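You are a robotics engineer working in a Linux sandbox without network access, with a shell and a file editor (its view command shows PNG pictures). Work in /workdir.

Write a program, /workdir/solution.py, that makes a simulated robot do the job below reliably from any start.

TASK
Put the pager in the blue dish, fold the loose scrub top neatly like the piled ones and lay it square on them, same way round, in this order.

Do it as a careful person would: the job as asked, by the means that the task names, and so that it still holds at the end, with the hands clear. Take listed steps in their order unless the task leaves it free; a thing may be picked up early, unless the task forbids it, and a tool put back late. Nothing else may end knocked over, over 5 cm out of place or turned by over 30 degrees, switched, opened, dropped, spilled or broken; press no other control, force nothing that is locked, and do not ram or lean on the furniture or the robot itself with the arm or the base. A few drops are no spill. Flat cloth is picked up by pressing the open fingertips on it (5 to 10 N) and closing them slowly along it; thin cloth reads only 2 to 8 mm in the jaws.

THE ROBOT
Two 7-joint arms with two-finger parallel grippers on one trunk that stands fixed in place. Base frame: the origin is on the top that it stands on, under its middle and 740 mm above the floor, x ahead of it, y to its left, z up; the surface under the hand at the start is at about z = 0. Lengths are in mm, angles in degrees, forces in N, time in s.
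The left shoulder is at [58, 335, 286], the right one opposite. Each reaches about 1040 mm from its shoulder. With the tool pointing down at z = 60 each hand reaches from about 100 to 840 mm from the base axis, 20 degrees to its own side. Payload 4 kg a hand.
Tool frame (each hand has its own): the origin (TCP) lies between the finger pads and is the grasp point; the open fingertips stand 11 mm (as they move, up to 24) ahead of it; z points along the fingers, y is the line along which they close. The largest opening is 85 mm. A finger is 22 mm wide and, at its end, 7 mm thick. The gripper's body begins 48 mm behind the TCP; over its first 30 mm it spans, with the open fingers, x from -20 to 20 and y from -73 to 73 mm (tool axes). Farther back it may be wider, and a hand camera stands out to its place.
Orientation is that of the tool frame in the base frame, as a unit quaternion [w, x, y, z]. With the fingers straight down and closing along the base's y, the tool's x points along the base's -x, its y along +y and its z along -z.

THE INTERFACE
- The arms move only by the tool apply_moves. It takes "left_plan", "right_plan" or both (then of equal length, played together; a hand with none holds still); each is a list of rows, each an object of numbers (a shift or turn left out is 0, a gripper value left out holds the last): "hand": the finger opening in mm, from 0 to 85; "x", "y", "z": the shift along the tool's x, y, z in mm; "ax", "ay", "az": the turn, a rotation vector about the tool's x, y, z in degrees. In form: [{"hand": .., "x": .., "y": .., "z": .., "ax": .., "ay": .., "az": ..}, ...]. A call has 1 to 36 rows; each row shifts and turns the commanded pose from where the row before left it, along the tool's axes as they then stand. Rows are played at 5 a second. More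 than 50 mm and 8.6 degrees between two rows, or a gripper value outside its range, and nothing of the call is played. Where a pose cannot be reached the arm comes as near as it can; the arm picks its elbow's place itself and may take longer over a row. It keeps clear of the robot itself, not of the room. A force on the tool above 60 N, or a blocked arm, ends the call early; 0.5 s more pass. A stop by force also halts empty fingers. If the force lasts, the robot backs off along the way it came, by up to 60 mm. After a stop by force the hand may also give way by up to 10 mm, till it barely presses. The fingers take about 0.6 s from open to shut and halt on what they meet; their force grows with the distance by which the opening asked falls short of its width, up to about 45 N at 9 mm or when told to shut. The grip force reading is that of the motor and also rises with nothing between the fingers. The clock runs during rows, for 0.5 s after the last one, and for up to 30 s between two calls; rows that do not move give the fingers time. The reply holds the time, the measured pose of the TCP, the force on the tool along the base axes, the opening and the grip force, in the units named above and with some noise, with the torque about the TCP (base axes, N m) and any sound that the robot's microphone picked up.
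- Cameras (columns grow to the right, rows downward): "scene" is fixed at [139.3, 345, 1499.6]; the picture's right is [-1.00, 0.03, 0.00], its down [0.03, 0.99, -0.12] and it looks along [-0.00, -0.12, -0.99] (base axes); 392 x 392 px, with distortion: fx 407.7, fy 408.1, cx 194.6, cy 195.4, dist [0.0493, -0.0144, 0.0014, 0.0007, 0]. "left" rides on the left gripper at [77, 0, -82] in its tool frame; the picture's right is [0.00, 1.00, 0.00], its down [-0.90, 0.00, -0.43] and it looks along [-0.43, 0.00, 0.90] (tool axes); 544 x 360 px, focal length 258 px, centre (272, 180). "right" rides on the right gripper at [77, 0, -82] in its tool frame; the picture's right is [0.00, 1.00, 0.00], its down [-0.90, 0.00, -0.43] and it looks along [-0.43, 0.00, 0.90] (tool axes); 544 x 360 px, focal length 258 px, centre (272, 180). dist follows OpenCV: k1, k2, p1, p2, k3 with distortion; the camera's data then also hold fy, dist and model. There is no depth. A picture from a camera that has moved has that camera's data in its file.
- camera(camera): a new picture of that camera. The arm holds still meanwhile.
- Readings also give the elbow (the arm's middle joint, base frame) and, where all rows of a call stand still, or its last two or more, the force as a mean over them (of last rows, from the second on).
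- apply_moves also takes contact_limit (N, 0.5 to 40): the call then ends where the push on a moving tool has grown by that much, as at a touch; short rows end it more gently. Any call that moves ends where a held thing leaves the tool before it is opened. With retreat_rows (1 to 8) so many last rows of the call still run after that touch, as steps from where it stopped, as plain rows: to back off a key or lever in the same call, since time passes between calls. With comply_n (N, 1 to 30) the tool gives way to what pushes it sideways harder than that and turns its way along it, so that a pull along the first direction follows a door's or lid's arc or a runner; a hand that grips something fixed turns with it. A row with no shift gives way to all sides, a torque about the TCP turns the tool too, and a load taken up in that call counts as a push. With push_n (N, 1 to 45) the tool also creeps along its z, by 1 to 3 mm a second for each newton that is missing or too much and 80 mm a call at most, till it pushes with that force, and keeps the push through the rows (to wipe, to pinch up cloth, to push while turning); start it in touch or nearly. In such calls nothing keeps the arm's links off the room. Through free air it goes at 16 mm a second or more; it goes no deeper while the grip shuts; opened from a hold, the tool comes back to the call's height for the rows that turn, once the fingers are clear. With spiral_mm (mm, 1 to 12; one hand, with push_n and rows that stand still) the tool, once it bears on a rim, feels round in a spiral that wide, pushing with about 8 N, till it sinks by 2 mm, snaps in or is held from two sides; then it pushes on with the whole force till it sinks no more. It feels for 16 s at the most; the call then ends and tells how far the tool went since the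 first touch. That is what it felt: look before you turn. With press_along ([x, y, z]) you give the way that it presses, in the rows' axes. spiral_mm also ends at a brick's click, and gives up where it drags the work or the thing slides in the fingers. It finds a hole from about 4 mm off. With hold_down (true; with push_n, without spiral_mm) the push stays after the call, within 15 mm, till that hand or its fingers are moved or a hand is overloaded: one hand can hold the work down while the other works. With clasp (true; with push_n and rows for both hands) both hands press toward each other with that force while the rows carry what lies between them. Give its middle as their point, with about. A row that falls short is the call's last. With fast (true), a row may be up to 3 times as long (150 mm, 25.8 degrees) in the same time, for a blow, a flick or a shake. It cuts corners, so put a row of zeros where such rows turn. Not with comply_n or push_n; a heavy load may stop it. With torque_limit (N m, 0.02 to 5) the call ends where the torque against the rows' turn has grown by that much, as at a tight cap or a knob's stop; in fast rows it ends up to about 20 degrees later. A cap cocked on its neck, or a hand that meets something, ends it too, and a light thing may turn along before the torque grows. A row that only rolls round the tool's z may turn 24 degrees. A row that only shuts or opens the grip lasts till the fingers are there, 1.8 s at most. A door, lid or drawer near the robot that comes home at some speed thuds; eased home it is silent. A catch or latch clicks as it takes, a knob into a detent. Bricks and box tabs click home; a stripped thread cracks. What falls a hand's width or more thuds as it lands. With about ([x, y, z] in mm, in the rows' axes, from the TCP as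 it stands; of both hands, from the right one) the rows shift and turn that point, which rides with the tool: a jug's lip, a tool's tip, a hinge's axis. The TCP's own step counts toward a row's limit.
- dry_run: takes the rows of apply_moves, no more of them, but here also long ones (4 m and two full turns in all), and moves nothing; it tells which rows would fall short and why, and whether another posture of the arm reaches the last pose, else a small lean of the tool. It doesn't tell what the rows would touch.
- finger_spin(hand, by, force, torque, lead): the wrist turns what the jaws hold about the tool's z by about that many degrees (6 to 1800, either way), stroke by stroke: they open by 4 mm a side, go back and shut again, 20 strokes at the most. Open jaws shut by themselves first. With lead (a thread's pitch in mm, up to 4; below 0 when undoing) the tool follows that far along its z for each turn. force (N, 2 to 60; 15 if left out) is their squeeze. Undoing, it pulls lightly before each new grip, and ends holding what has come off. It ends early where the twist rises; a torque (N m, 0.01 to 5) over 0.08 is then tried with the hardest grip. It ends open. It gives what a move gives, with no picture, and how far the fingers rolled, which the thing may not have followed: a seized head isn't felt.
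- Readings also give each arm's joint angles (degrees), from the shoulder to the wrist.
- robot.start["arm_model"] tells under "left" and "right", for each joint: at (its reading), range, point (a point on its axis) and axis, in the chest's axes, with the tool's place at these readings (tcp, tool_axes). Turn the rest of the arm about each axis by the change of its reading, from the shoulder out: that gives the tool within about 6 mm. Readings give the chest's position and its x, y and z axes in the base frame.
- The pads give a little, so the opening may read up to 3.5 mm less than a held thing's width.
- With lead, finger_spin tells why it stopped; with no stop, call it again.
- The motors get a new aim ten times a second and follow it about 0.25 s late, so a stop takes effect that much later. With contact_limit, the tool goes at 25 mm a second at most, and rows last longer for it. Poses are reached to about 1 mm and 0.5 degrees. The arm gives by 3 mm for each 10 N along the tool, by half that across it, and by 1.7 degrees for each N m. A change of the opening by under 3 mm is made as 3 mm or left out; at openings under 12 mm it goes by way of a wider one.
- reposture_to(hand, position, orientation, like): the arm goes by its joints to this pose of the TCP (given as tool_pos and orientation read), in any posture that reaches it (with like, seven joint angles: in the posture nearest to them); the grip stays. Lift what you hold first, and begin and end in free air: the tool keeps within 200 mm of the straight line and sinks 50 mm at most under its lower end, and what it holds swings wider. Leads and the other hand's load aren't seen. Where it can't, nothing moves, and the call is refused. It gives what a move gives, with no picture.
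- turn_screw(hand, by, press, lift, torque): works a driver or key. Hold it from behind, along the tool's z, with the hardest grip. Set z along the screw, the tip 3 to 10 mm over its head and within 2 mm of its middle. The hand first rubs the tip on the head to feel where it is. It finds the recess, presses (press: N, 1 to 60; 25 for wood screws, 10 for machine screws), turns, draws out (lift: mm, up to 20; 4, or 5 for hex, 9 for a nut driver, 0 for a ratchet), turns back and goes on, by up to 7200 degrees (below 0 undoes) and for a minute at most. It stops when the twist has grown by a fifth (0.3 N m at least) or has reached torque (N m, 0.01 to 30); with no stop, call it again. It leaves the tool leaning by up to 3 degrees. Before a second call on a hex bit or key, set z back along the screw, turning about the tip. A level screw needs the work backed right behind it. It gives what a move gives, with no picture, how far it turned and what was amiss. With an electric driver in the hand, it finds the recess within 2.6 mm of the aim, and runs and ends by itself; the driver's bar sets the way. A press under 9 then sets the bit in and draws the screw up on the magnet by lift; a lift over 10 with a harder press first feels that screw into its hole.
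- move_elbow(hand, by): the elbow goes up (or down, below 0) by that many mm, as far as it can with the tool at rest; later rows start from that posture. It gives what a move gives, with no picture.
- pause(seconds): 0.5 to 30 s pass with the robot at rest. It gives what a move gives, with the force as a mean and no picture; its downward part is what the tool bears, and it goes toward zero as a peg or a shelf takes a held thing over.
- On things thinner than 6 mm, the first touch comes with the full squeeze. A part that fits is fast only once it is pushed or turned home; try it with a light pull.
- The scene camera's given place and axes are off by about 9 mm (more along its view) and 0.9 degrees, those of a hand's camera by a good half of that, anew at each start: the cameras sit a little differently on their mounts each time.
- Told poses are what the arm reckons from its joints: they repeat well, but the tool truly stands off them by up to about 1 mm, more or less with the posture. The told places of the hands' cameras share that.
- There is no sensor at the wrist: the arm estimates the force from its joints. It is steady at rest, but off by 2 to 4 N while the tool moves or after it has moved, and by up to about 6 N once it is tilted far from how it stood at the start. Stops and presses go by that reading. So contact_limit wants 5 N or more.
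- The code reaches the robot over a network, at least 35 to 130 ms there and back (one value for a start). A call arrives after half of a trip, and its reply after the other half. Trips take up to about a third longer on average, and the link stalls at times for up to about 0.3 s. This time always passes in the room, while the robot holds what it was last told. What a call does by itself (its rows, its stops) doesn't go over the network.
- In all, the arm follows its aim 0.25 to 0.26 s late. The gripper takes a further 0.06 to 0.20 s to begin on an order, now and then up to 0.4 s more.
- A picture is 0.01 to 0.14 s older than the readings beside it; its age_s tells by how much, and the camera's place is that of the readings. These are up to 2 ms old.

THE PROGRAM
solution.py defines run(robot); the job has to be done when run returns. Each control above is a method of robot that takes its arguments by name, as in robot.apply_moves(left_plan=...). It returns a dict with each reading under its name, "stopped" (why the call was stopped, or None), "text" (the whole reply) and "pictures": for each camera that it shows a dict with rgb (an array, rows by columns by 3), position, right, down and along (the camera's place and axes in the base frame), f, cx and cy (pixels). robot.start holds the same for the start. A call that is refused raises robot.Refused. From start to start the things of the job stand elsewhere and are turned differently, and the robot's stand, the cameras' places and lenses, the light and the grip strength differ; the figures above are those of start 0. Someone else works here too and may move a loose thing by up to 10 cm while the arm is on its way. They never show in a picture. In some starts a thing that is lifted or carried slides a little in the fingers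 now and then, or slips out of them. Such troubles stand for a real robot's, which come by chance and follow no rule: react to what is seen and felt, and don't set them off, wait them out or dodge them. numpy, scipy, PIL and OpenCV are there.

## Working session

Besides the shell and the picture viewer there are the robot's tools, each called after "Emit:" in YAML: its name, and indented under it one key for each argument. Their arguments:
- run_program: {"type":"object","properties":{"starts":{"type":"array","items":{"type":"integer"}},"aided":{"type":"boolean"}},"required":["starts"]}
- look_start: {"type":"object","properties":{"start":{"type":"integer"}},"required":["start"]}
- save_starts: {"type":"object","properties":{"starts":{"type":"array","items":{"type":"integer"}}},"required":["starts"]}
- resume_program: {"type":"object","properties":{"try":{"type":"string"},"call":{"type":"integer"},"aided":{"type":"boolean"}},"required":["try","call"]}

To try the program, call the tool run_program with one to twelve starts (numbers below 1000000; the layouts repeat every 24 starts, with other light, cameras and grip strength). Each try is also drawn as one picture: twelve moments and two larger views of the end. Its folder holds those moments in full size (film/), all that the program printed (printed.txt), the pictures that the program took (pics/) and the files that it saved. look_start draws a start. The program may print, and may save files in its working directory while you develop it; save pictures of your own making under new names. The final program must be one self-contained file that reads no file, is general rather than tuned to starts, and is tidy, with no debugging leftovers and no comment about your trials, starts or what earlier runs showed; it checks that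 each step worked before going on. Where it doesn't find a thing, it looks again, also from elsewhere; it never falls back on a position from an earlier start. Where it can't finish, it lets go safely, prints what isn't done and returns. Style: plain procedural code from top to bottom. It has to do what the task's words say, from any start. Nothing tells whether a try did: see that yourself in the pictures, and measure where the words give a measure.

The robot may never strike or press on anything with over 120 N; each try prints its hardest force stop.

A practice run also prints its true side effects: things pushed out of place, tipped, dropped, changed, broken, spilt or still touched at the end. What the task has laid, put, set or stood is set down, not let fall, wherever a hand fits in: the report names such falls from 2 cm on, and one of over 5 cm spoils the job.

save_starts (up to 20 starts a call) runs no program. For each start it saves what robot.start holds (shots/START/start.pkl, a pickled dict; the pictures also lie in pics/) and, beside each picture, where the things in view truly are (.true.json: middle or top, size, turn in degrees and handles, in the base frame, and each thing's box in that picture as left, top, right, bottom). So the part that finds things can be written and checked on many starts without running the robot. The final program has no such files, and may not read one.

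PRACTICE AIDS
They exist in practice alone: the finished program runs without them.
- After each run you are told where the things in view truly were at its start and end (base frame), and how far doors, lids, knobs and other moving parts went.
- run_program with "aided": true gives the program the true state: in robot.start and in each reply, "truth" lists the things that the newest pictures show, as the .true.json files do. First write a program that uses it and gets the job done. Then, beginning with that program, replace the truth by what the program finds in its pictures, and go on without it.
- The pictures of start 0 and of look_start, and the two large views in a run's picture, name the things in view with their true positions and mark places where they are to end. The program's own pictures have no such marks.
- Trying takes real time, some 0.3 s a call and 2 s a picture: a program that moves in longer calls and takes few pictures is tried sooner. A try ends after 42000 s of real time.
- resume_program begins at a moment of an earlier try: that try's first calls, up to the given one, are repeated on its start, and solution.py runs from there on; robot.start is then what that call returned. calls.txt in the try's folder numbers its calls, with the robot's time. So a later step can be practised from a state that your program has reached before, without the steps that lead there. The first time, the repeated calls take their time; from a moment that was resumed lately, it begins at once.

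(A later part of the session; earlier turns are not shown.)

View /workdir/runs/105_start328/film.png

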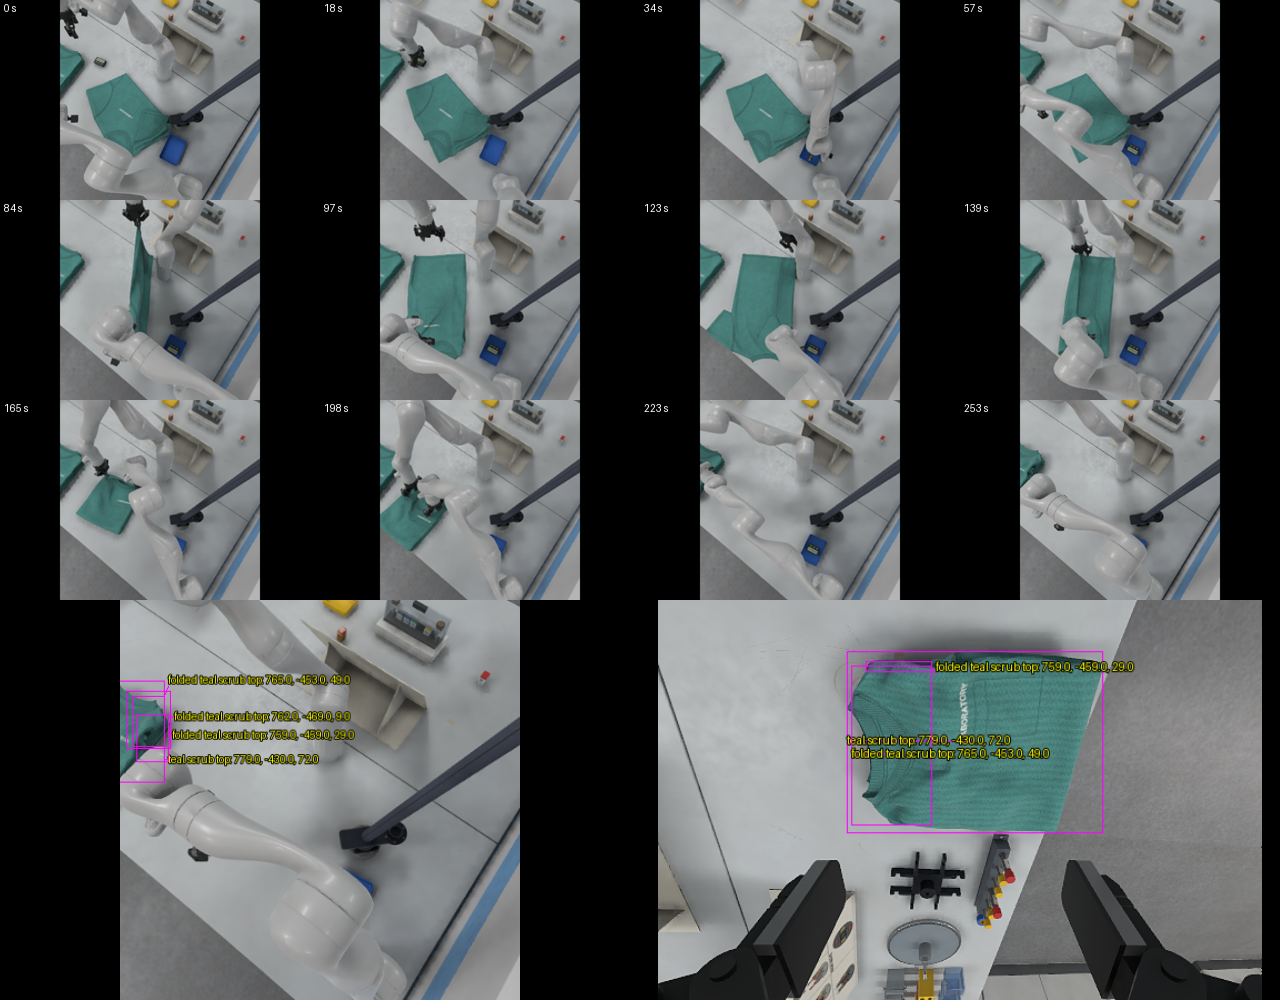

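```bash
cd /workdir; wc -l src/*; cat src/d_steps.py
```

```text
   97 src/a_head.py
  270 src/b_motion.py
  347 src/c_vision.py
  631 src/d_steps.py
   64 src/z_debug.py
 1409 total


# ---------------------------------------------------------------- looking

def calibrate(hand, picture):
    """How a hand's camera sits on its mount, by this picture and the earlier ones."""
    opening, errors = reading(hand, "width"), state["mount errors"][hand]
    if opening > 80 and len(errors) < 5:
        error = mount_error(picture, pose_of(hand), opening)
        if error is not None:
            errors.append(error)
< truncated lines 99-439 >
... return pictures, neck, seek("right", "the hem", spots["right"], find_hem)


def table_width(frame, point):
    """How far the table reaches from a point of a frame, straight across the lane."""
    return -in_room(to_base(frame, point))[0] / unit(facing(0) - state["room"][1])[0]


def hem_at_fold(pictures):
    """The hem's edge where it is to be folded, in the body's frame; its usual place if it touches the pile."""
    usual = np.array([HEM, -min(161, table_width(state["body"], (HEM + 22, 0)) - 30)])
    hem = edge_point(pictures, state["body"], usual, 180, z=3)
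    return usual if hem is None and off_pile(to_base(state["body"], usual)) < 33 else hem


def turn_over():
    """Lifts the top by its far fold line and lays it face down toward the robot, that side folded in."""
    _, neck, hem = look_at_top(-150, 130, hem_at_fold)
    spots = to_base(neck, (shoulder_x(150) - 18, -150)), to_base(state["body"], hem + (22, 0))
    dbg('hem', hem, 'spots', spots) #DBG
    heading = facing(90 * state["side"])
    pinch({hand: (spot, heading, 0) for hand, spot in zip(HANDS, spots)}, 45, corners=["right"])
    past_edge = table_width(state["lane"], (0, 450)) < 460
    hang = [(488, 520), (488, 400)] if past_edge else [(560, 540), (470, 450)]
    way = [(to_local(state["lane"], spots[0])[0] - 28, 100), (338, 540), *hang, (288, 300), (70, 110), (0, 33)]
    carry({hand: [(lane(x, y), z, heading) for x, z in way] for hand, y in zip(HANDS, (631, 25))})
    release(facing(180), [(20, 0, 0), (22, 15, 0)])
    state["body"] = (lane(135, 666), facing(90))


def fold_far_side():
    """Folds the far side in by its sleeve and the hem's corner."""
    pictures, _, (near, far) = look_at_top(-250, 60, lambda shown: find_strip_end(shown, state["body"], (125, 255)))
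    body, heading = state["body"], facing(90 * state["side"])
    reach = min(table_width(body, (-120, 0)) - 20, 275)
    sleeve = edge_point(pictures, body, (shoulder_x(reach - 15), 15 - reach), 0, 20, 3)
    fold = edge_point(pictures, body, (-100, 138), 90)
    if sleeve is None or fold is None:
        raise Trouble("the top does not lie flat")
    half = np.clip(SHOULDER_WIDTH - fold[1] - 4, 130, 142)
    spots = {"left": np.array([sleeve[0] - 36, -reach]), "right": far + (22, 22)}
    travels = {"left": 2 * (reach - half - 27), "right": max(18, 2 * (near[1] - far[1] - 22 - HEM_WIDTH - 22))}
    dbg('near', near, 'far', far, 'fold', fold, 'sleeve', sleeve, 'reach', reach, 'travels', travels) #DBG
    pinch({hand: (to_base(body, spot), heading, 0) for hand, spot in spots.items()}, height=0, corners=["right"])
    ways = {}
    for hand, spot in spots.items():
        radius = (travels[hand] - 18) / 2
        arc = [(18 + radius * (1 - c), 29 + 0.9 * radius * s) for c, s in map(unit, range(30, 180, 30))]
        ways[hand] = [(to_base(body, spot + (0, y)), z, heading) for y, z in arc + [(travels[hand], 36)]]
    carry(ways, 25)
    release(facing(180), [(31, 0, 0), (33, 15, 0)])


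def look_at_strip():
    """Checks the top as folded lengthwise. Gives the picture of its neck, its hem's corners and its chest's middle."""
    halves = (SHOULDER_WIDTH / 2,) * 2
    pictures, _, corners = look_at_top(-110, 110, lambda pictures: find_strip_end(pictures, state["body"], halves))
    sides = [edge_point(pictures, state["body"], (-150, side * halves[0]), side * 90, 160) for side in (1, -1)]
    dbg('strip', corners, sides, [edge_point(pictures, state["body"], (x, -141), -90, 8) for x in (-40, -70, -100, -130)]) #DBG
    if any(side is None for side in sides) or corners[0][1] - corners[1][1] > HEM_WIDTH + 45:
        raise Trouble("the sides did not stay folded")
    return pictures, corners, (sides[0] + sides[1]) / 2


def bite_corners(left, right, toward):
    """Bites two corners of the strip, given in the body's frame. Gives the frame of that end, x along the strip."""
    spots = dict(zip(HANDS, to_base(state["body"], [left, right])))
    middle = (spots["left"] + spots["right"]) / 2
    end = (middle, azimuth(to_base(state["body"], toward) - middle))
    heading = end[1] - 90 * state["side"]
    hover({hand: (spot, 200, heading) for hand, spot in spots.items()})
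    pinch({hand: (spot, heading, 0) for hand, spot in spots.items()}, 42, 3, end[1], 4, corners=HANDS)
    state["bites"] = {hand: to_local(end, spot) for hand, spot in spots.items()}
    dbg_peek() #DBG
    return end


def carry_end(*legs):
    """Carries the bitten end along legs of (frame, [(x, z, slope of the cloth), ...]); a slanting end stays so."""
    carry({hand: [(to_base(frame, (x - inset * unit(slope)[0], 0.99 * y)), 24 + z - inset * unit(slope)[1],
                   frame[1] - 90 * state["side"]) for frame, way in legs for x, z, slope in way]
           for hand, (inset, y) in state["bites"].items()})


def lay_end_down(frame, way):
    """Brings the bitten end down low and taut along a way, and strokes it flat."""
    carry_end((frame, way))
    release(frame[1], [(0, -3, 0), (55, -3, 0), (57, 15, 0)])


def fold_hem_over():
    """Draws the strip toward the pile by its hem, and folds the hem over to the shoulders: face down."""
    _, (near, far), chest = look_at_strip()
    hem = bite_corners(far + (15, 6), near + (15, -6), chest)
    carry_end((hem, [(27, 80, 130), (57, 200, 110), (-23, 260, 130), (-133, 260, 140), (22, 280, 90), (110, 265, 60)]))
    guess = (to_base(hem, (402 - COLLAR_TIP, 0)), hem[1])
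    pictures = [look(hand) for hand in HANDS]
    neck = ((find_outline(pictures, "cloth", neck_outline(-125, 125), guess, 4) or guess)[0], hem[1])
    sides = [edge_point(pictures, neck, (-110, side * SHOULDER_WIDTH / 2), side * 90, 100) for side in (1, -1)]
    chest = to_base(neck, (-110, 0) if any(side is None for side in sides) else (sides[0] + sides[1]) / 2)
    chest = (chest, azimuth(chest - hem[0]))
    dbg('mid-arc', neck[0], sides, 'axis', hem[1], chest[1]) #DBG
    lay_end_down(chest, [(-105, 190, 45), (-48, 90, 25), (-20, 36, 10), (0, 18, 0)])
    state["packet"] = (to_base(chest, (110 + COLLAR_TIP - PILE_SIZE[0] / 2, 0)), chest[1])


def fold_shoulders_over():
    """Draws the strip beside the pile by its shoulders, and folds them over the hem: face up.

    The hands stay low, or the sleeves would fall open.
    """
    pictures, corners, _ = look_at_strip()
    shoulders = find_shoulders(pictures, state["body"])
    dbg('shoulders', shoulders) #DBG
    if shoulders is None:
        raise Trouble("could not find the strip's shoulders")
    neck = bite_corners(shoulders[0] + (-25, -9), shoulders[1] + (-25, 9), np.mean(corners, 0))
    guess = (room(-385, 232), state["room"][1] + 192)
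    carry_end((neck, [(-15, 50, 150)]),
              (guess, [(-420, 80, 140), (-575, 100, 130), (-450, 130, 100), (-340, 115, 50), (-170, 115, 28)]))
    pictures = [look(hand) for hand in HANDS]
    sides = [edge_point(pictures, guess, (-70, side * HEM_WIDTH / 2), side * 90, 80, 10, 70) for side in (1, -1)]
    end = edge_point(pictures, guess, (0, 0), 0, 220, 6, 70)
    aside = 0 if any(side is None for side in sides) else (sides[0][1] + sides[1][1]) / 2
    hem = to_base(guess, (0 if end is None else end[0], aside))
    hem = (hem, azimuth(hem - to_base(guess, (-575, 0))))
    dbg('mid-arc', sides, end, in_room(hem[0]), hem[1] - state["room"][1]) #DBG
    lay_end_down(hem, [(-66, 120, 24), (-6, 115, 20), (20, 70, 12), (30, 32, 6), (34, 14, 0)])
    state["packet"] = (to_base(hem, (85 - PILE_SIZE[0] / 2, 0)), hem[1])


def fold_across():
    if state["side"] > 0:
        fold_hem_over()
    else:
        fold_shoulders_over()


def turn_packet():
    """Slides the folded top round so that both hands reach its collar, clear of the robot's post."""
    if state["side"] > 0:
        (x, y, turn), lag, presses = (-275, 238, 24), 12, (85, -130)
    else:
        (x, y, turn), lag, presses = (-160, 215, 172), 4, (-130, 80)
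    start, angle = state["packet"]
    end = room(x, y)

    def in_reach(heading):
        return strain("right", xyz(to_base((end, heading), (145, -105)), 95), -19 * unit(heading)[None])[0] < 900

    while state["side"] > 0 and turn > 2 and not in_reach(state["room"][1] + turn + lag):
        turn -= 1
    dbg('turn', turn) #DBG
    turn = wrap(state["room"][1] + turn - angle)
    frames = [(start + (end - start) * share, angle + turn * share) for share in np.linspace(0, 1, 11)]
    press_and_slide({hand: [(to_base(frame, (press, 0)), frame[1] + 90 * (state["side"] - 1)) for frame in frames]
                     for hand, press in zip(HANDS, presses)}, 17, 4, 60)
    state["packet"] = (end, angle + turn + lag)


def locate_packet():
    """The folded top's frame (origin between its shoulders), its length from there and its width."""
    guess, side = state["packet"], state["side"]
    packet, length = seek("left", "the folded top", over_packet(), lambda pictures: find_packet(pictures, guess))
    if side < 0:
        untwist("left", aim_now("left"))
    hover({hand: (to_base(packet, (-35, y * side)), 140, packet[1] - 90 * side) for hand, y in zip(HANDS, (150, -55))})
    shoulders = find_shoulders([look(hand) for hand in HANDS], packet)
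    dbg('packet', packet, 'length', length, 'near', shoulders) #DBG
    if shoulders is None:
        raise Trouble("could not find the folded top's shoulders")
    return (to_base(packet, shoulders.mean(0)), packet[1]), length, shoulders[0, 1] - shoulders[1, 1]


def carry_packet(frame, way, floor=0):
    """Carries the packet's held end through [(x, z), ...] of a frame."""
    ways = {hand: [] for hand in HANDS}
    for hand, (y, lean) in state["grips"].items():
        for x, z in way:
            xy = to_base(frame, (x, y))
            ways[hand].append((xy, 24 + floor + z, frame[1] - 90, lean * unit(outward(hand, xy))))
    carry(ways, 32)


def lay_on_pile():
    """Takes the packet by its shoulders and hem and lays it on the pile, fold first.

    A face-down packet turns over on the way. A face-up one goes to a pile that the left
    hand only reaches leaning, and that lean makes it hang a little aside.
    """
    side, floor = state["side"], state["pile height"]
    hover({"left": over_packet(), "right": over_pile(90)})
    views = [locate_pile(turn) for turn in (90, -90)]
    pile = state["pile"] = ((views[0][0] + views[1][0]) / 2, views[0][1] + wrap(views[1][1] - views[0][1]) / 2)
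    packet, length, width = locate_packet()
    half, heading, hem = width / 2 - 42, packet[1] - 90 * side, 2 * length - 640
    state["grips"] = {"left": (half, 0 if side > 0 else 42), "right": (-half, 0)}
    opening, creep = 85, 36
    inside = float(np.clip(hem + 35 - opening, 5, 40)) if side > 0 else 30
    dbg('inside', inside) #DBG
    spots = {hand: to_base(packet, (-inside - opening / 2, y * side)) for hand, (y, _) in state["grips"].items()}
    lean = 0 if side > 0 else norm(aim("left", to_base(pile, (70, -half)), floor + 35, pile[1] + 90)[4:])
    pinch({"left": (spots["left"], heading, lean), "right": (spots["right"], heading, 0)},
          opening, -2, packet[1] + 180, 10, creep, inside + 8 if side > 0 else 0)
    dbg_peek() #DBG

    held, hang = (to_base(packet, (-inside - opening / 2 - creep, 0)), heading + 90), length - inside - opening
    lift = [(-10, 60), (-50, 190), (-110, 310), (-130, 400)] if side > 0 else [(0, 400)]
    carry_packet(held, lift)
    ahead, aside, turn = (2, 2, -1.5) if side > 0 else (-5, -4, 0)
    fold = (to_base(pile, (ahead - length / 2, aside)), pile[1] + 180 + turn)
    between = ((to_base(held, (lift[-1][0], 0)) + fold[0]) / 2, held[1] + wrap(fold[1] - held[1]) / 2)
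    carry_packet(between, [(0, 430)])
    landing = fold if side > 0 else (to_base(fold, (5, 23)), fold[1])
    carry_packet(landing, [(30, hang + 70), (30, hang + 25), (20, hang - 10), (-25, hang - 55)], floor)
    carry_packet(fold, [(-120, hang - 130), (70 - hang, 90), (-hang, 25) if side > 0 else (14 - hang, 76)], floor)
    if side > 0:
        release(pile[1], [(44, 2, 12), (77 + inside, -2, 24), (96 + inside, -8, 24)])
    else:
        unpinch(pile[1], opening, floor)
        hover({"left": (room(-200, 400), 300, facing(0))})
        dbg_extra(81) #DBG
        for y in (-half - 10, half + 10):
            stroke = [(to_base(pile, (x, y)), pile[1] + 90) for x in np.linspace(104, 142, 9)]
            press_and_slide({"right": stroke}, floor + 7, 5, 0)


def check_result():
    """Looks whether the top lies square on the pile, lettering up."""
    pile, z = state["pile"], state["pile height"]
    place = np.add(LETTERING, (PILE_SIZE[0] / 2 - COLLAR_TIP, 0))

    def find(pictures):
        words = lettering(pictures, to_base(pile, place), 110, z + 22)
        return words and (*words, patches(pictures, "cloth", pile[0], 400, z + 12)[0]["border"])

    hover({"left": (room(-200, 400), 300, facing(0)), "right": over_pile()})
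    middle, angle, border = seek("right", "the lettering", over_pile(), find)
    shift = to_local(pile, middle) - place
    overhang = abs(to_local(pile, border)).max(0) - np.array(PILE_SIZE) / 2
    dbg('lettering', shift, wrap(angle - pile[1] - 90, 180), 'overhang', overhang) #DBG
    dbg_extra() #DBG
    if np.any(abs(shift) > (45, 25)) or max(overhang) > 25 or abs(wrap(angle - pile[1] - 90, 180)) > 11:
        raise Trouble("the top does not lie square on the pile")


def let_go():
    """Lowers what the hands hold till it rests, opens them and lifts them clear."""
    holding = [hand for hand in HANDS if 0.3 < reading(hand, "width") < PAGER_SIZE[1] + 6]
    if holding:
        move({hand: [shifted(aim_now(hand), z=min(0, 26 - aim_now(hand)[2]))] for hand in holding}, contact_limit=8)
    low = [hand for hand in HANDS if aim_now(hand)[2] < 200]
    if low or holding:
        set_opening(set(low + holding), 62)
        rise(set(low + holding), 100)


STEPS = [("finding the things", survey), ("putting the pager in the dish", put_pager_in_dish),
         ("measuring the pile", measure_pile), ("spreading the top", spread_top),
         ("turning it over", turn_over), ("folding its far side", fold_far_side),
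         ("folding it across", fold_across), ("turning the packet", turn_packet),
         ("laying it on the pile", lay_on_pile), ("checking that it lies square", check_result)]


def run(robot):
    state.update({"robot": robot, "reply": robot.start, "pictures": {}, "pinches": {},
                  "mount errors": {hand: [] for hand in HANDS}})
    first = dbg_begin(robot) #DBG
    for index, (_, step) in enumerate(STEPS):
        if dbg_step(index, first): continue #DBG
        try:
            step()
        except (Trouble, robot.Refused) as trouble:
            print(f"Stopped: {trouble}. Not done: {', '.join(name for name, _ in STEPS[index:])}.")
            try:
                let_go()
            except (Trouble, robot.Refused) as trouble:
                print(f"Could not clear the hands: {trouble}.")
            return
    print("The pager is in the dish and the folded top lies on the pile.")
```

```bash
cd /workdir; cat src/a_head.py src/b_motion.py
```

```text
"""Put the pager in the blue dish, then fold the loose scrub top and lay it on the pile.

The top is spread face up, turned over with one side folded, and folded on the other side.
It is then folded across by whichever end both hands reach, and laid on the pile face up.
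Every step starts from a new picture.
Lengths are in mm, angles in degrees. A frame is (origin xy, azimuth of its x axis).
"""
import contextlib

import cv2
import numpy as np
from scipy.spatial.transform import Rotation

HANDS = ("left", "right")
SHOULDER = {"left": np.array([58.0, 335.0, 286.0]), "right": np.array([58.0, -335.0, 286.0])}
UPPER_ARM, FOREARM, HAND, TIPS = 420.0, 314.0, 309.0, 20.0

TABLE_DEPTH = 715.0
PAGER_SIZE, PAGER_HEIGHT = (72.0, 46.0), 20.0
DISH_SIZE, DISH_HEIGHT = (150.0, 110.0), 25.0
PILE_SIZE = (368.0, 282.0)
PILE_OUTLINE = [(-181, -140), (148, -140), (157, -90), (176, -76), (162, -35), (162, 35),
                (176, 76), (157, 90), (148, 140), (-181, 140), (-181, -140)]

# The top's cut: x runs from the middle of the neck away from the hem, y to the left of that.
NECKLINE = [(0, 0), (3, 35), (10, 60), (20, 76), (2, 91), (-41, 208), (-126, 364)]
COLLAR_TIP, HEM = 20.0, -660.0
LETTERING = (-172.0, -75.0)
SHOULDER_WIDTH, HEM_WIDTH = 280.0, 277.0

state = {}


class Trouble(Exception):
    """A step did not work out."""


class Slip(Trouble):
    """What the fingers held has left them."""


# ---------------------------------------------------------------- geometry

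def unit(angle):
    return np.array([np.cos(np.radians(angle)), np.sin(np.radians(angle))])


def azimuth(vector):
    return float(np.degrees(np.arctan2(vector[1], vector[0])))


def wrap(angle, period=360.0):
    return (angle + period / 2) % period - period / 2


def norm(vector):
    return float(np.linalg.norm(vector))


def xyz(xy, z):
    return np.array([xy[0], xy[1], z], float)


def axes_of(frame):
    return np.array([unit(frame[1]), unit(frame[1] + 90)])


def to_base(frame, points):
    return frame[0] + np.asarray(points, float) @ axes_of(frame)


def to_local(frame, points):
    return (np.asarray(points, float) - frame[0]) @ axes_of(frame).T


def rectangle(size):
    x, y = size[0] / 2, size[1] / 2
    return [(x, -y), (x, y), (-x, y), (-x, -y), (x, -y)]


def clearance(frame, size, points):
    """How far points lie outside a rectangle about a frame's origin; negative inside it."""
    beyond = abs(to_local(frame, points)) - np.array(size) / 2
    return np.linalg.norm(np.maximum(beyond, 0), axis=-1) + np.minimum(beyond.max(-1), 0)


def shoulder_x(y):
    """Where the top's upper edge is, at y from its middle."""
    return float(np.interp(abs(y), [p[1] for p in NECKLINE], [p[0] for p in NECKLINE]))


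def neck_outline(right, left):
    """The top's upper edge from y = right to y = left."""
    ys = sorted({right, left} | {s * y for _, y in NECKLINE for s in (-1, 1) if right < s * y < left})
    return [(shoulder_x(y), y) for y in ys]


# ---------------------------------------------------------------- arms
# An aim is (x, y, z, heading, lean x, lean y): the fingers point down with the camera on the
# side of the heading, and are then leaned about their tips by so many degrees toward x and y.

def reading(hand, name):
    return state["reply"][f"{hand}_{name}"]


def pose_of(hand):
    w, x, y, z = reading(hand, "orientation")
    return np.array(reading(hand, "tool_pos"), float), Rotation.from_quat([x, y, z, w]).as_matrix()


def orientation(heading, lean):
    c, s = unit(heading)
    down = np.array([[c, s, 0], [s, -c, 0], [0, 0, -1]])
    return Rotation.from_rotvec([lean[1], -lean[0], 0], degrees=True).as_matrix() @ down


def tip_swing(axes):
    """How far a lean about the TCP carries the fingertips."""
    return TIPS * (axes[:, 2] + (0, 0, 1))


def pose_at(target):
    axes = orientation(target[3], target[4:])
    return target[:3] - tip_swing(axes), axes


def outward(hand, position):
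    return azimuth(position[:2] - SHOULDER[hand][:2])


def aim_now(hand):
    """The hand's present aim, its heading counted the way the wrist is wound."""
    position, axes = pose_of(hand)
    lean = np.degrees(np.arccos(np.clip(-axes[2, 2], -1, 1))) * unit(azimuth(axes[:, 2]))
    heading = -azimuth(orientation(0, lean).T @ axes[:, 0])
    wound = outward(hand, position) + reading(hand, "joint angles")[6] * (-1 if hand == "left" else 1)
    return np.array([*(position + tip_swing(axes)), wound + wrap(heading - wound), *lean])


def strain(hand, position, leans):
    """For each lean, how far the arm is outside its easy range at this place, or its wrist behind the table."""
    tilt = np.radians(np.linalg.norm(leans, axis=1))
    fingers = np.column_stack([np.radians(leans) * np.sinc(tilt / np.pi)[:, None], -np.cos(tilt)])
    wrist = position - (0, 0, TIPS) - (HAND + TIPS) * fingers - SHOULDER[hand]
    span, radius = np.linalg.norm(wrist, axis=1), np.linalg.norm(wrist[:, :2], axis=1)
    bend = np.arccos(np.clip((FOREARM ** 2 + span ** 2 - UPPER_ARM ** 2) / (2 * FOREARM * span), -1, 1))
    slope = np.arctan2(wrist[:, 2], radius) - bend
    forearm = np.column_stack([np.cos(slope)[:, None] * wrist[:, :2] / radius[:, None], np.sin(slope)])
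    kink = np.degrees(np.arccos(np.clip((forearm * fingers).sum(1), -1, 1)))
    excess = [3 * (span - 711), 3 * (275 - span), 10 * (kink - 106), 150 - radius]
    if "room" in state:
        excess.append(-3 * (to_local(state["room"], (wrist + SHOULDER[hand])[:, :2])[:, 0] + TABLE_DEPTH))
    return (np.maximum(excess, 0) ** 2).sum(0)


def aim(hand, xy, z, heading, lean=(0, 0), level=False):
    """An aim with the asked lean, or the nearest one in easy reach; level keeps the fingertips level."""
    span = np.arange(-76, 77, 2.0)
    changes = span[:, None] * unit(heading) if level else np.stack(np.meshgrid(span, span), -1).reshape(-1, 2)
    position = xyz(xy, z)
    lean = lean + changes[np.argmin(strain(hand, position, lean + changes) + (changes ** 2).sum(1))]
    out = outward(hand, position)
    return np.array([*position, out + wrap(heading - out), *lean])


def shifted(start, xy=(0, 0), z=0):
    return start + [xy[0], xy[1], z, 0, 0, 0]


def play(paths, openings=(), **options):
    """Plays one row for each aim of each hand's path; the first rows set these openings."""
    for first in range(0, max(map(len, paths.values())), 36):
        plans = {}
        for hand, path in paths.items():
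            position, axes = pose_of(hand)
            rows = plans[f"{hand}_plan"] = []
            for k, target in enumerate(path[first:first + 36], first):
                goal, goal_axes = pose_at(target)
                shift = axes.T @ (goal - position)
                turn = Rotation.from_matrix(axes.T @ goal_axes).as_rotvec(degrees=True)
                shift, turn = shift * 49.5 / max(49.5, norm(shift)), turn * 8.5 / max(8.5, norm(turn))
                position, axes = position + axes @ shift, axes @ Rotation.from_rotvec(turn, degrees=True).as_matrix()
                rows.append(dict(zip(("x", "y", "z", "ax", "ay", "az"), np.round([*shift, *turn], 3).tolist())))
                if k < len(openings):
                    rows[-1]["hand"] = float(openings[k])
        state["reply"] = state["robot"].apply_moves(**plans, **options)
        dbg_call(paths, first, options) #DBG
        stopped = state["reply"]["stopped"]
        if stopped and "contact_limit" in options:
            return
        if stopped:
            raise Slip("it slipped out of the fingers") if "left the tool" in stopped else Trouble(stopped)


def move(ways, step=45, opening=None, **options):
    """Moves the hands together through their lists of aims, by at most step mm a row."""
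    paths = {hand: [aim_now(hand)] for hand in ways}
    for targets in zip(*ways.values()):
        changes = [target - paths[hand][-1] for hand, target in zip(ways, targets)]
        count = int(np.ceil(max(max(norm(change[:3]) / step, norm(change[3:]) / 7.5, 1) for change in changes)))
        for hand, change in zip(ways, changes):
            start = paths[hand][-1]
            paths[hand] += [start + change * k / count for k in range(1, count + 1)]
    play({hand: path[1:] for hand, path in paths.items()}, [] if opening is None else [opening], **options)


def arrived(hand, target, slack):
    return norm(target[:3] - aim_now(hand)[:3]) < slack


def reposture(hand, target):
    """Brings the arm to an aim by its joints, with the elbow up. Tells whether it could."""
    sign, out = (-1 if hand == "left" else 1), outward(hand, target)
    position, axes = pose_at(target)
    x, y, z, w = Rotation.from_matrix(axes).as_quat().tolist()
    like = [sign * out, 30, 0, 80, 0, 70, sign * float(target[3] - out)]
    dbg('   untwist', hand, target.round(), reading(hand, "joint angles")) #DBG
    try:
        state["reply"] = state["robot"].reposture_to(hand=hand, position=position.tolist(), orientation=[w, x, y, z],
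                                                     like=like)
    except state["robot"].Refused as refusal:
        dbg('   refused', str(refusal)[:150]) #DBG
        return False
    dbg('   ->', reading(hand, "joint angles")) #DBG
    return True


def untwist(hand, target):
    """Brings the arm to an aim in free air with its elbow up; by way of a roomier place if need be."""
    if reposture(hand, target):
        return
    roomy = SHOULDER[hand][:2] + 420 * unit(np.clip(outward(hand, target), -45, 45))
    if reposture(hand, aim(hand, roomy, max(target[2], 200), target[3])):
        move({hand: [target]})
        dbg('   -> via', reading(hand, "joint angles")) #DBG
    if not arrived(hand, target, 40):
        raise Trouble(f"the {hand} arm cannot get there")


def travel(targets):
    """Brings the open hands through free air to {hand: aim}, unless they are there."""
    if any(norm(target - aim_now(hand)) > 6 or reading(hand, "width") < 80 for hand, target in targets.items()):
        move({hand: [target] for hand, target in targets.items()}, opening=85)
    for hand, target in targets.items():
        if norm(target - aim_now(hand)) > 40 or abs(reading(hand, "joint angles")[2]) > 60:
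            untwist(hand, target)


def set_opening(hands, opening):
    play({hand: [aim_now(hand)] for hand in hands}, [opening])


def rise(hands, by=80):
    move({hand: [shifted(aim_now(hand), z=by)] for hand in hands})


def tip_height(target, opening=0):
    """How high an aim is when the fingertips touch the table."""
    axes = orientation(target[3], target[4:])
    return TIPS - axes[2, 2] * (np.interp(opening, [0, 40, 60, 85], [23, 22, 19, 11]) - TIPS) + 11 * abs(axes[2, 0])


def holds(hand):
    return 1.0 < reading(hand, "width") < 25


def lean_grip(hand, lean):
    """Leans a hand that has pinched up a ridge along that ridge, its grip loosened so as not to twist it."""
    start = aim_now(hand)
    target = np.array([*start[:4], *(lean * unit(outward(hand, start)))])
    target[2] = tip_height(target) + 7
    set_opening([hand], 30)
    move({hand: [shifted(start, z=4), target]})
    set_opening([hand], 0)
    dbg_status('leaned %d' % lean) #DBG


def pinch(spots, opening=36, height=1.5, inward=None, tilt=0, creep=0, sweep=0, corners=()):
    """Pinches up cloth at {hand: (xy, heading, lean to take on afterward)}; corners names the hands at one.

    At an edge, inward points onto the cloth: tilt lowers the outer finger, which first sweeps
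    the edge inward with the inner one in the air, and the hand creeps inward as it shuts.
    """
    manner = (opening, height, inward, tilt, creep, sweep, corners)
    way = np.zeros(2) if inward is None else unit(inward)
    todo = list(spots)
    for attempt in range(3):
        ways = {}
        for hand in todo:
            xy, heading, _ = spots[hand]
            target = aim(hand, xy, 22, heading, tilt * way, level=True)
            down = shifted(target, z=height + tip_height(target) - 22)
            steep = down + [0, 0, 6, 0, *(9 * way)] if sweep else down
            ways[hand] = [shifted(steep, -sweep * way, z) for z in (70, 40, 10, 4, 0)]
            if sweep:
                ways[hand] += [shifted(steep, -share * sweep * way) for share in (0.75, 0.5, 0.25, 0)] + [down]
        move(ways, opening=opening)
        if not all(arrived(hand, aims[-1], 20) for hand, aims in ways.items()):
            dbg('   approach fell short') #DBG
            move({hand: [shifted(aims[-1], z=30), aims[-1]] for hand, aims in ways.items()})
        shares = np.array([0, *np.linspace(0, 1, max(7, round(opening / 7))), 1])
        play({hand: [shifted(aim_now(hand), share * creep * way) for share in shares] for hand in todo},
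             opening * (1 - shares), push_n=7.5 + attempt)
        dbg_status('pinch') #DBG
        todo = [hand for hand in todo if not holds(hand)]
        if not todo:
            break
        rise(todo, 40)
        opening = min(85, opening + 8)
    else:
        raise Trouble("the fingers could not pinch up the cloth")
    for hand, spot in spots.items():
        if spot[2]:
            lean_grip(hand, spot[2])
        edge = None if hand in corners else spot[1] + 90
        state["pinches"][hand] = spot, manner, edge, list(state["pictures"].values())
    state["pinched at"] = {hand: aim_now(hand) for hand in HANDS}


def release(direction, stroke, opening=36):
    """Opens the hands and strokes the cloth's end flat along a direction, through [(distance, rise, lean), ...]."""
    dips = {hand: opening / 2 * abs(pose_of(hand)[1][2, 1]) for hand in HANDS}
    play({hand: [shifted(aim_now(hand), z=max(0, dip - 4))] for hand, dip in dips.items()}, [opening])
    way, starts = unit(direction), {hand: aim_now(hand) for hand in HANDS}
    move({hand: [aim(hand, now[:2] + d * way, now[2] + z, now[3], now[4:] + lean * way) for d, z, lean in stroke]
          for hand, now in starts.items()}, 15)
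    rise(HANDS, 85)


def unpinch(direction, opening, floor):
    """Sets pinched ridges down so that their feet trail toward a direction, and draws them out that way."""
    way, dip, arcs, paths = unit(direction), 0.2, {}, {}
    shares = np.array([0, 0, 0, 0, *np.linspace(0.15, 1, 11)])

    def tilt_error(target):
        closing = orientation(target[3], target[4:])[:, 1]
        return abs(closing[2] * np.sign(closing[:2] @ way) + dip)

    for hand, outboard in zip(HANDS, (unit(direction - 90), unit(direction + 90))):
        start = aim_now(hand)
        turn = np.array([0, 0, 0, 1, 0, 0] if norm(start[4:]) > 40 else [0, 0, 0, 0, *way])
        ends = [aim(hand, start[:2] + x * way + y * outboard, floor + 35, start[3], start[4:])
                for x, y in ((-42, 0), (opening / 2 + 3, 4))]
        first, last = (min((end + angle * turn for angle in range(-50, 51)), key=tilt_error) for end in ends)
        paths[hand] = np.linspace(first, last, len(shares))
        for share, target in zip(shares, paths[hand]):
            target[2] = floor + 7 - 3 * share + tip_height(target, share * opening) + share * opening / 2 * dip
        arcs[hand] = [shifted(paths[hand][0], x * way, z) for x, z in ((33, 50), (17, 33), (5, 16), (0, 5))]
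    move(arcs, 10)
    play(paths, opening * shares)
    dbg_status('drawn'); dbg_peek() #DBG
    rise(HANDS)


def press_and_slide(ways, z, push, opening):
    """Presses the fingertips lightly on the cloth at height z and slides it along {hand: [(xy, heading), ...]}."""
    paths = {}
    for hand, way in ways.items():
        aims = [aim(hand, xy, z + 19, heading, level=True) for xy, heading in way]
        paths[hand] = [shifted(target, z=tip_height(target, opening) - 19) for target in aims]
    move({hand: [shifted(path[0], z=75)] for hand, path in paths.items()}, opening=opening)
    move({hand: [shifted(path[0], z=10), path[0]] for hand, path in paths.items()}, 25)
    play({hand: path[:1] * 3 + path for hand, path in paths.items()}, push_n=push)
    dbg_status('slid') #DBG
    rise(ways)
```

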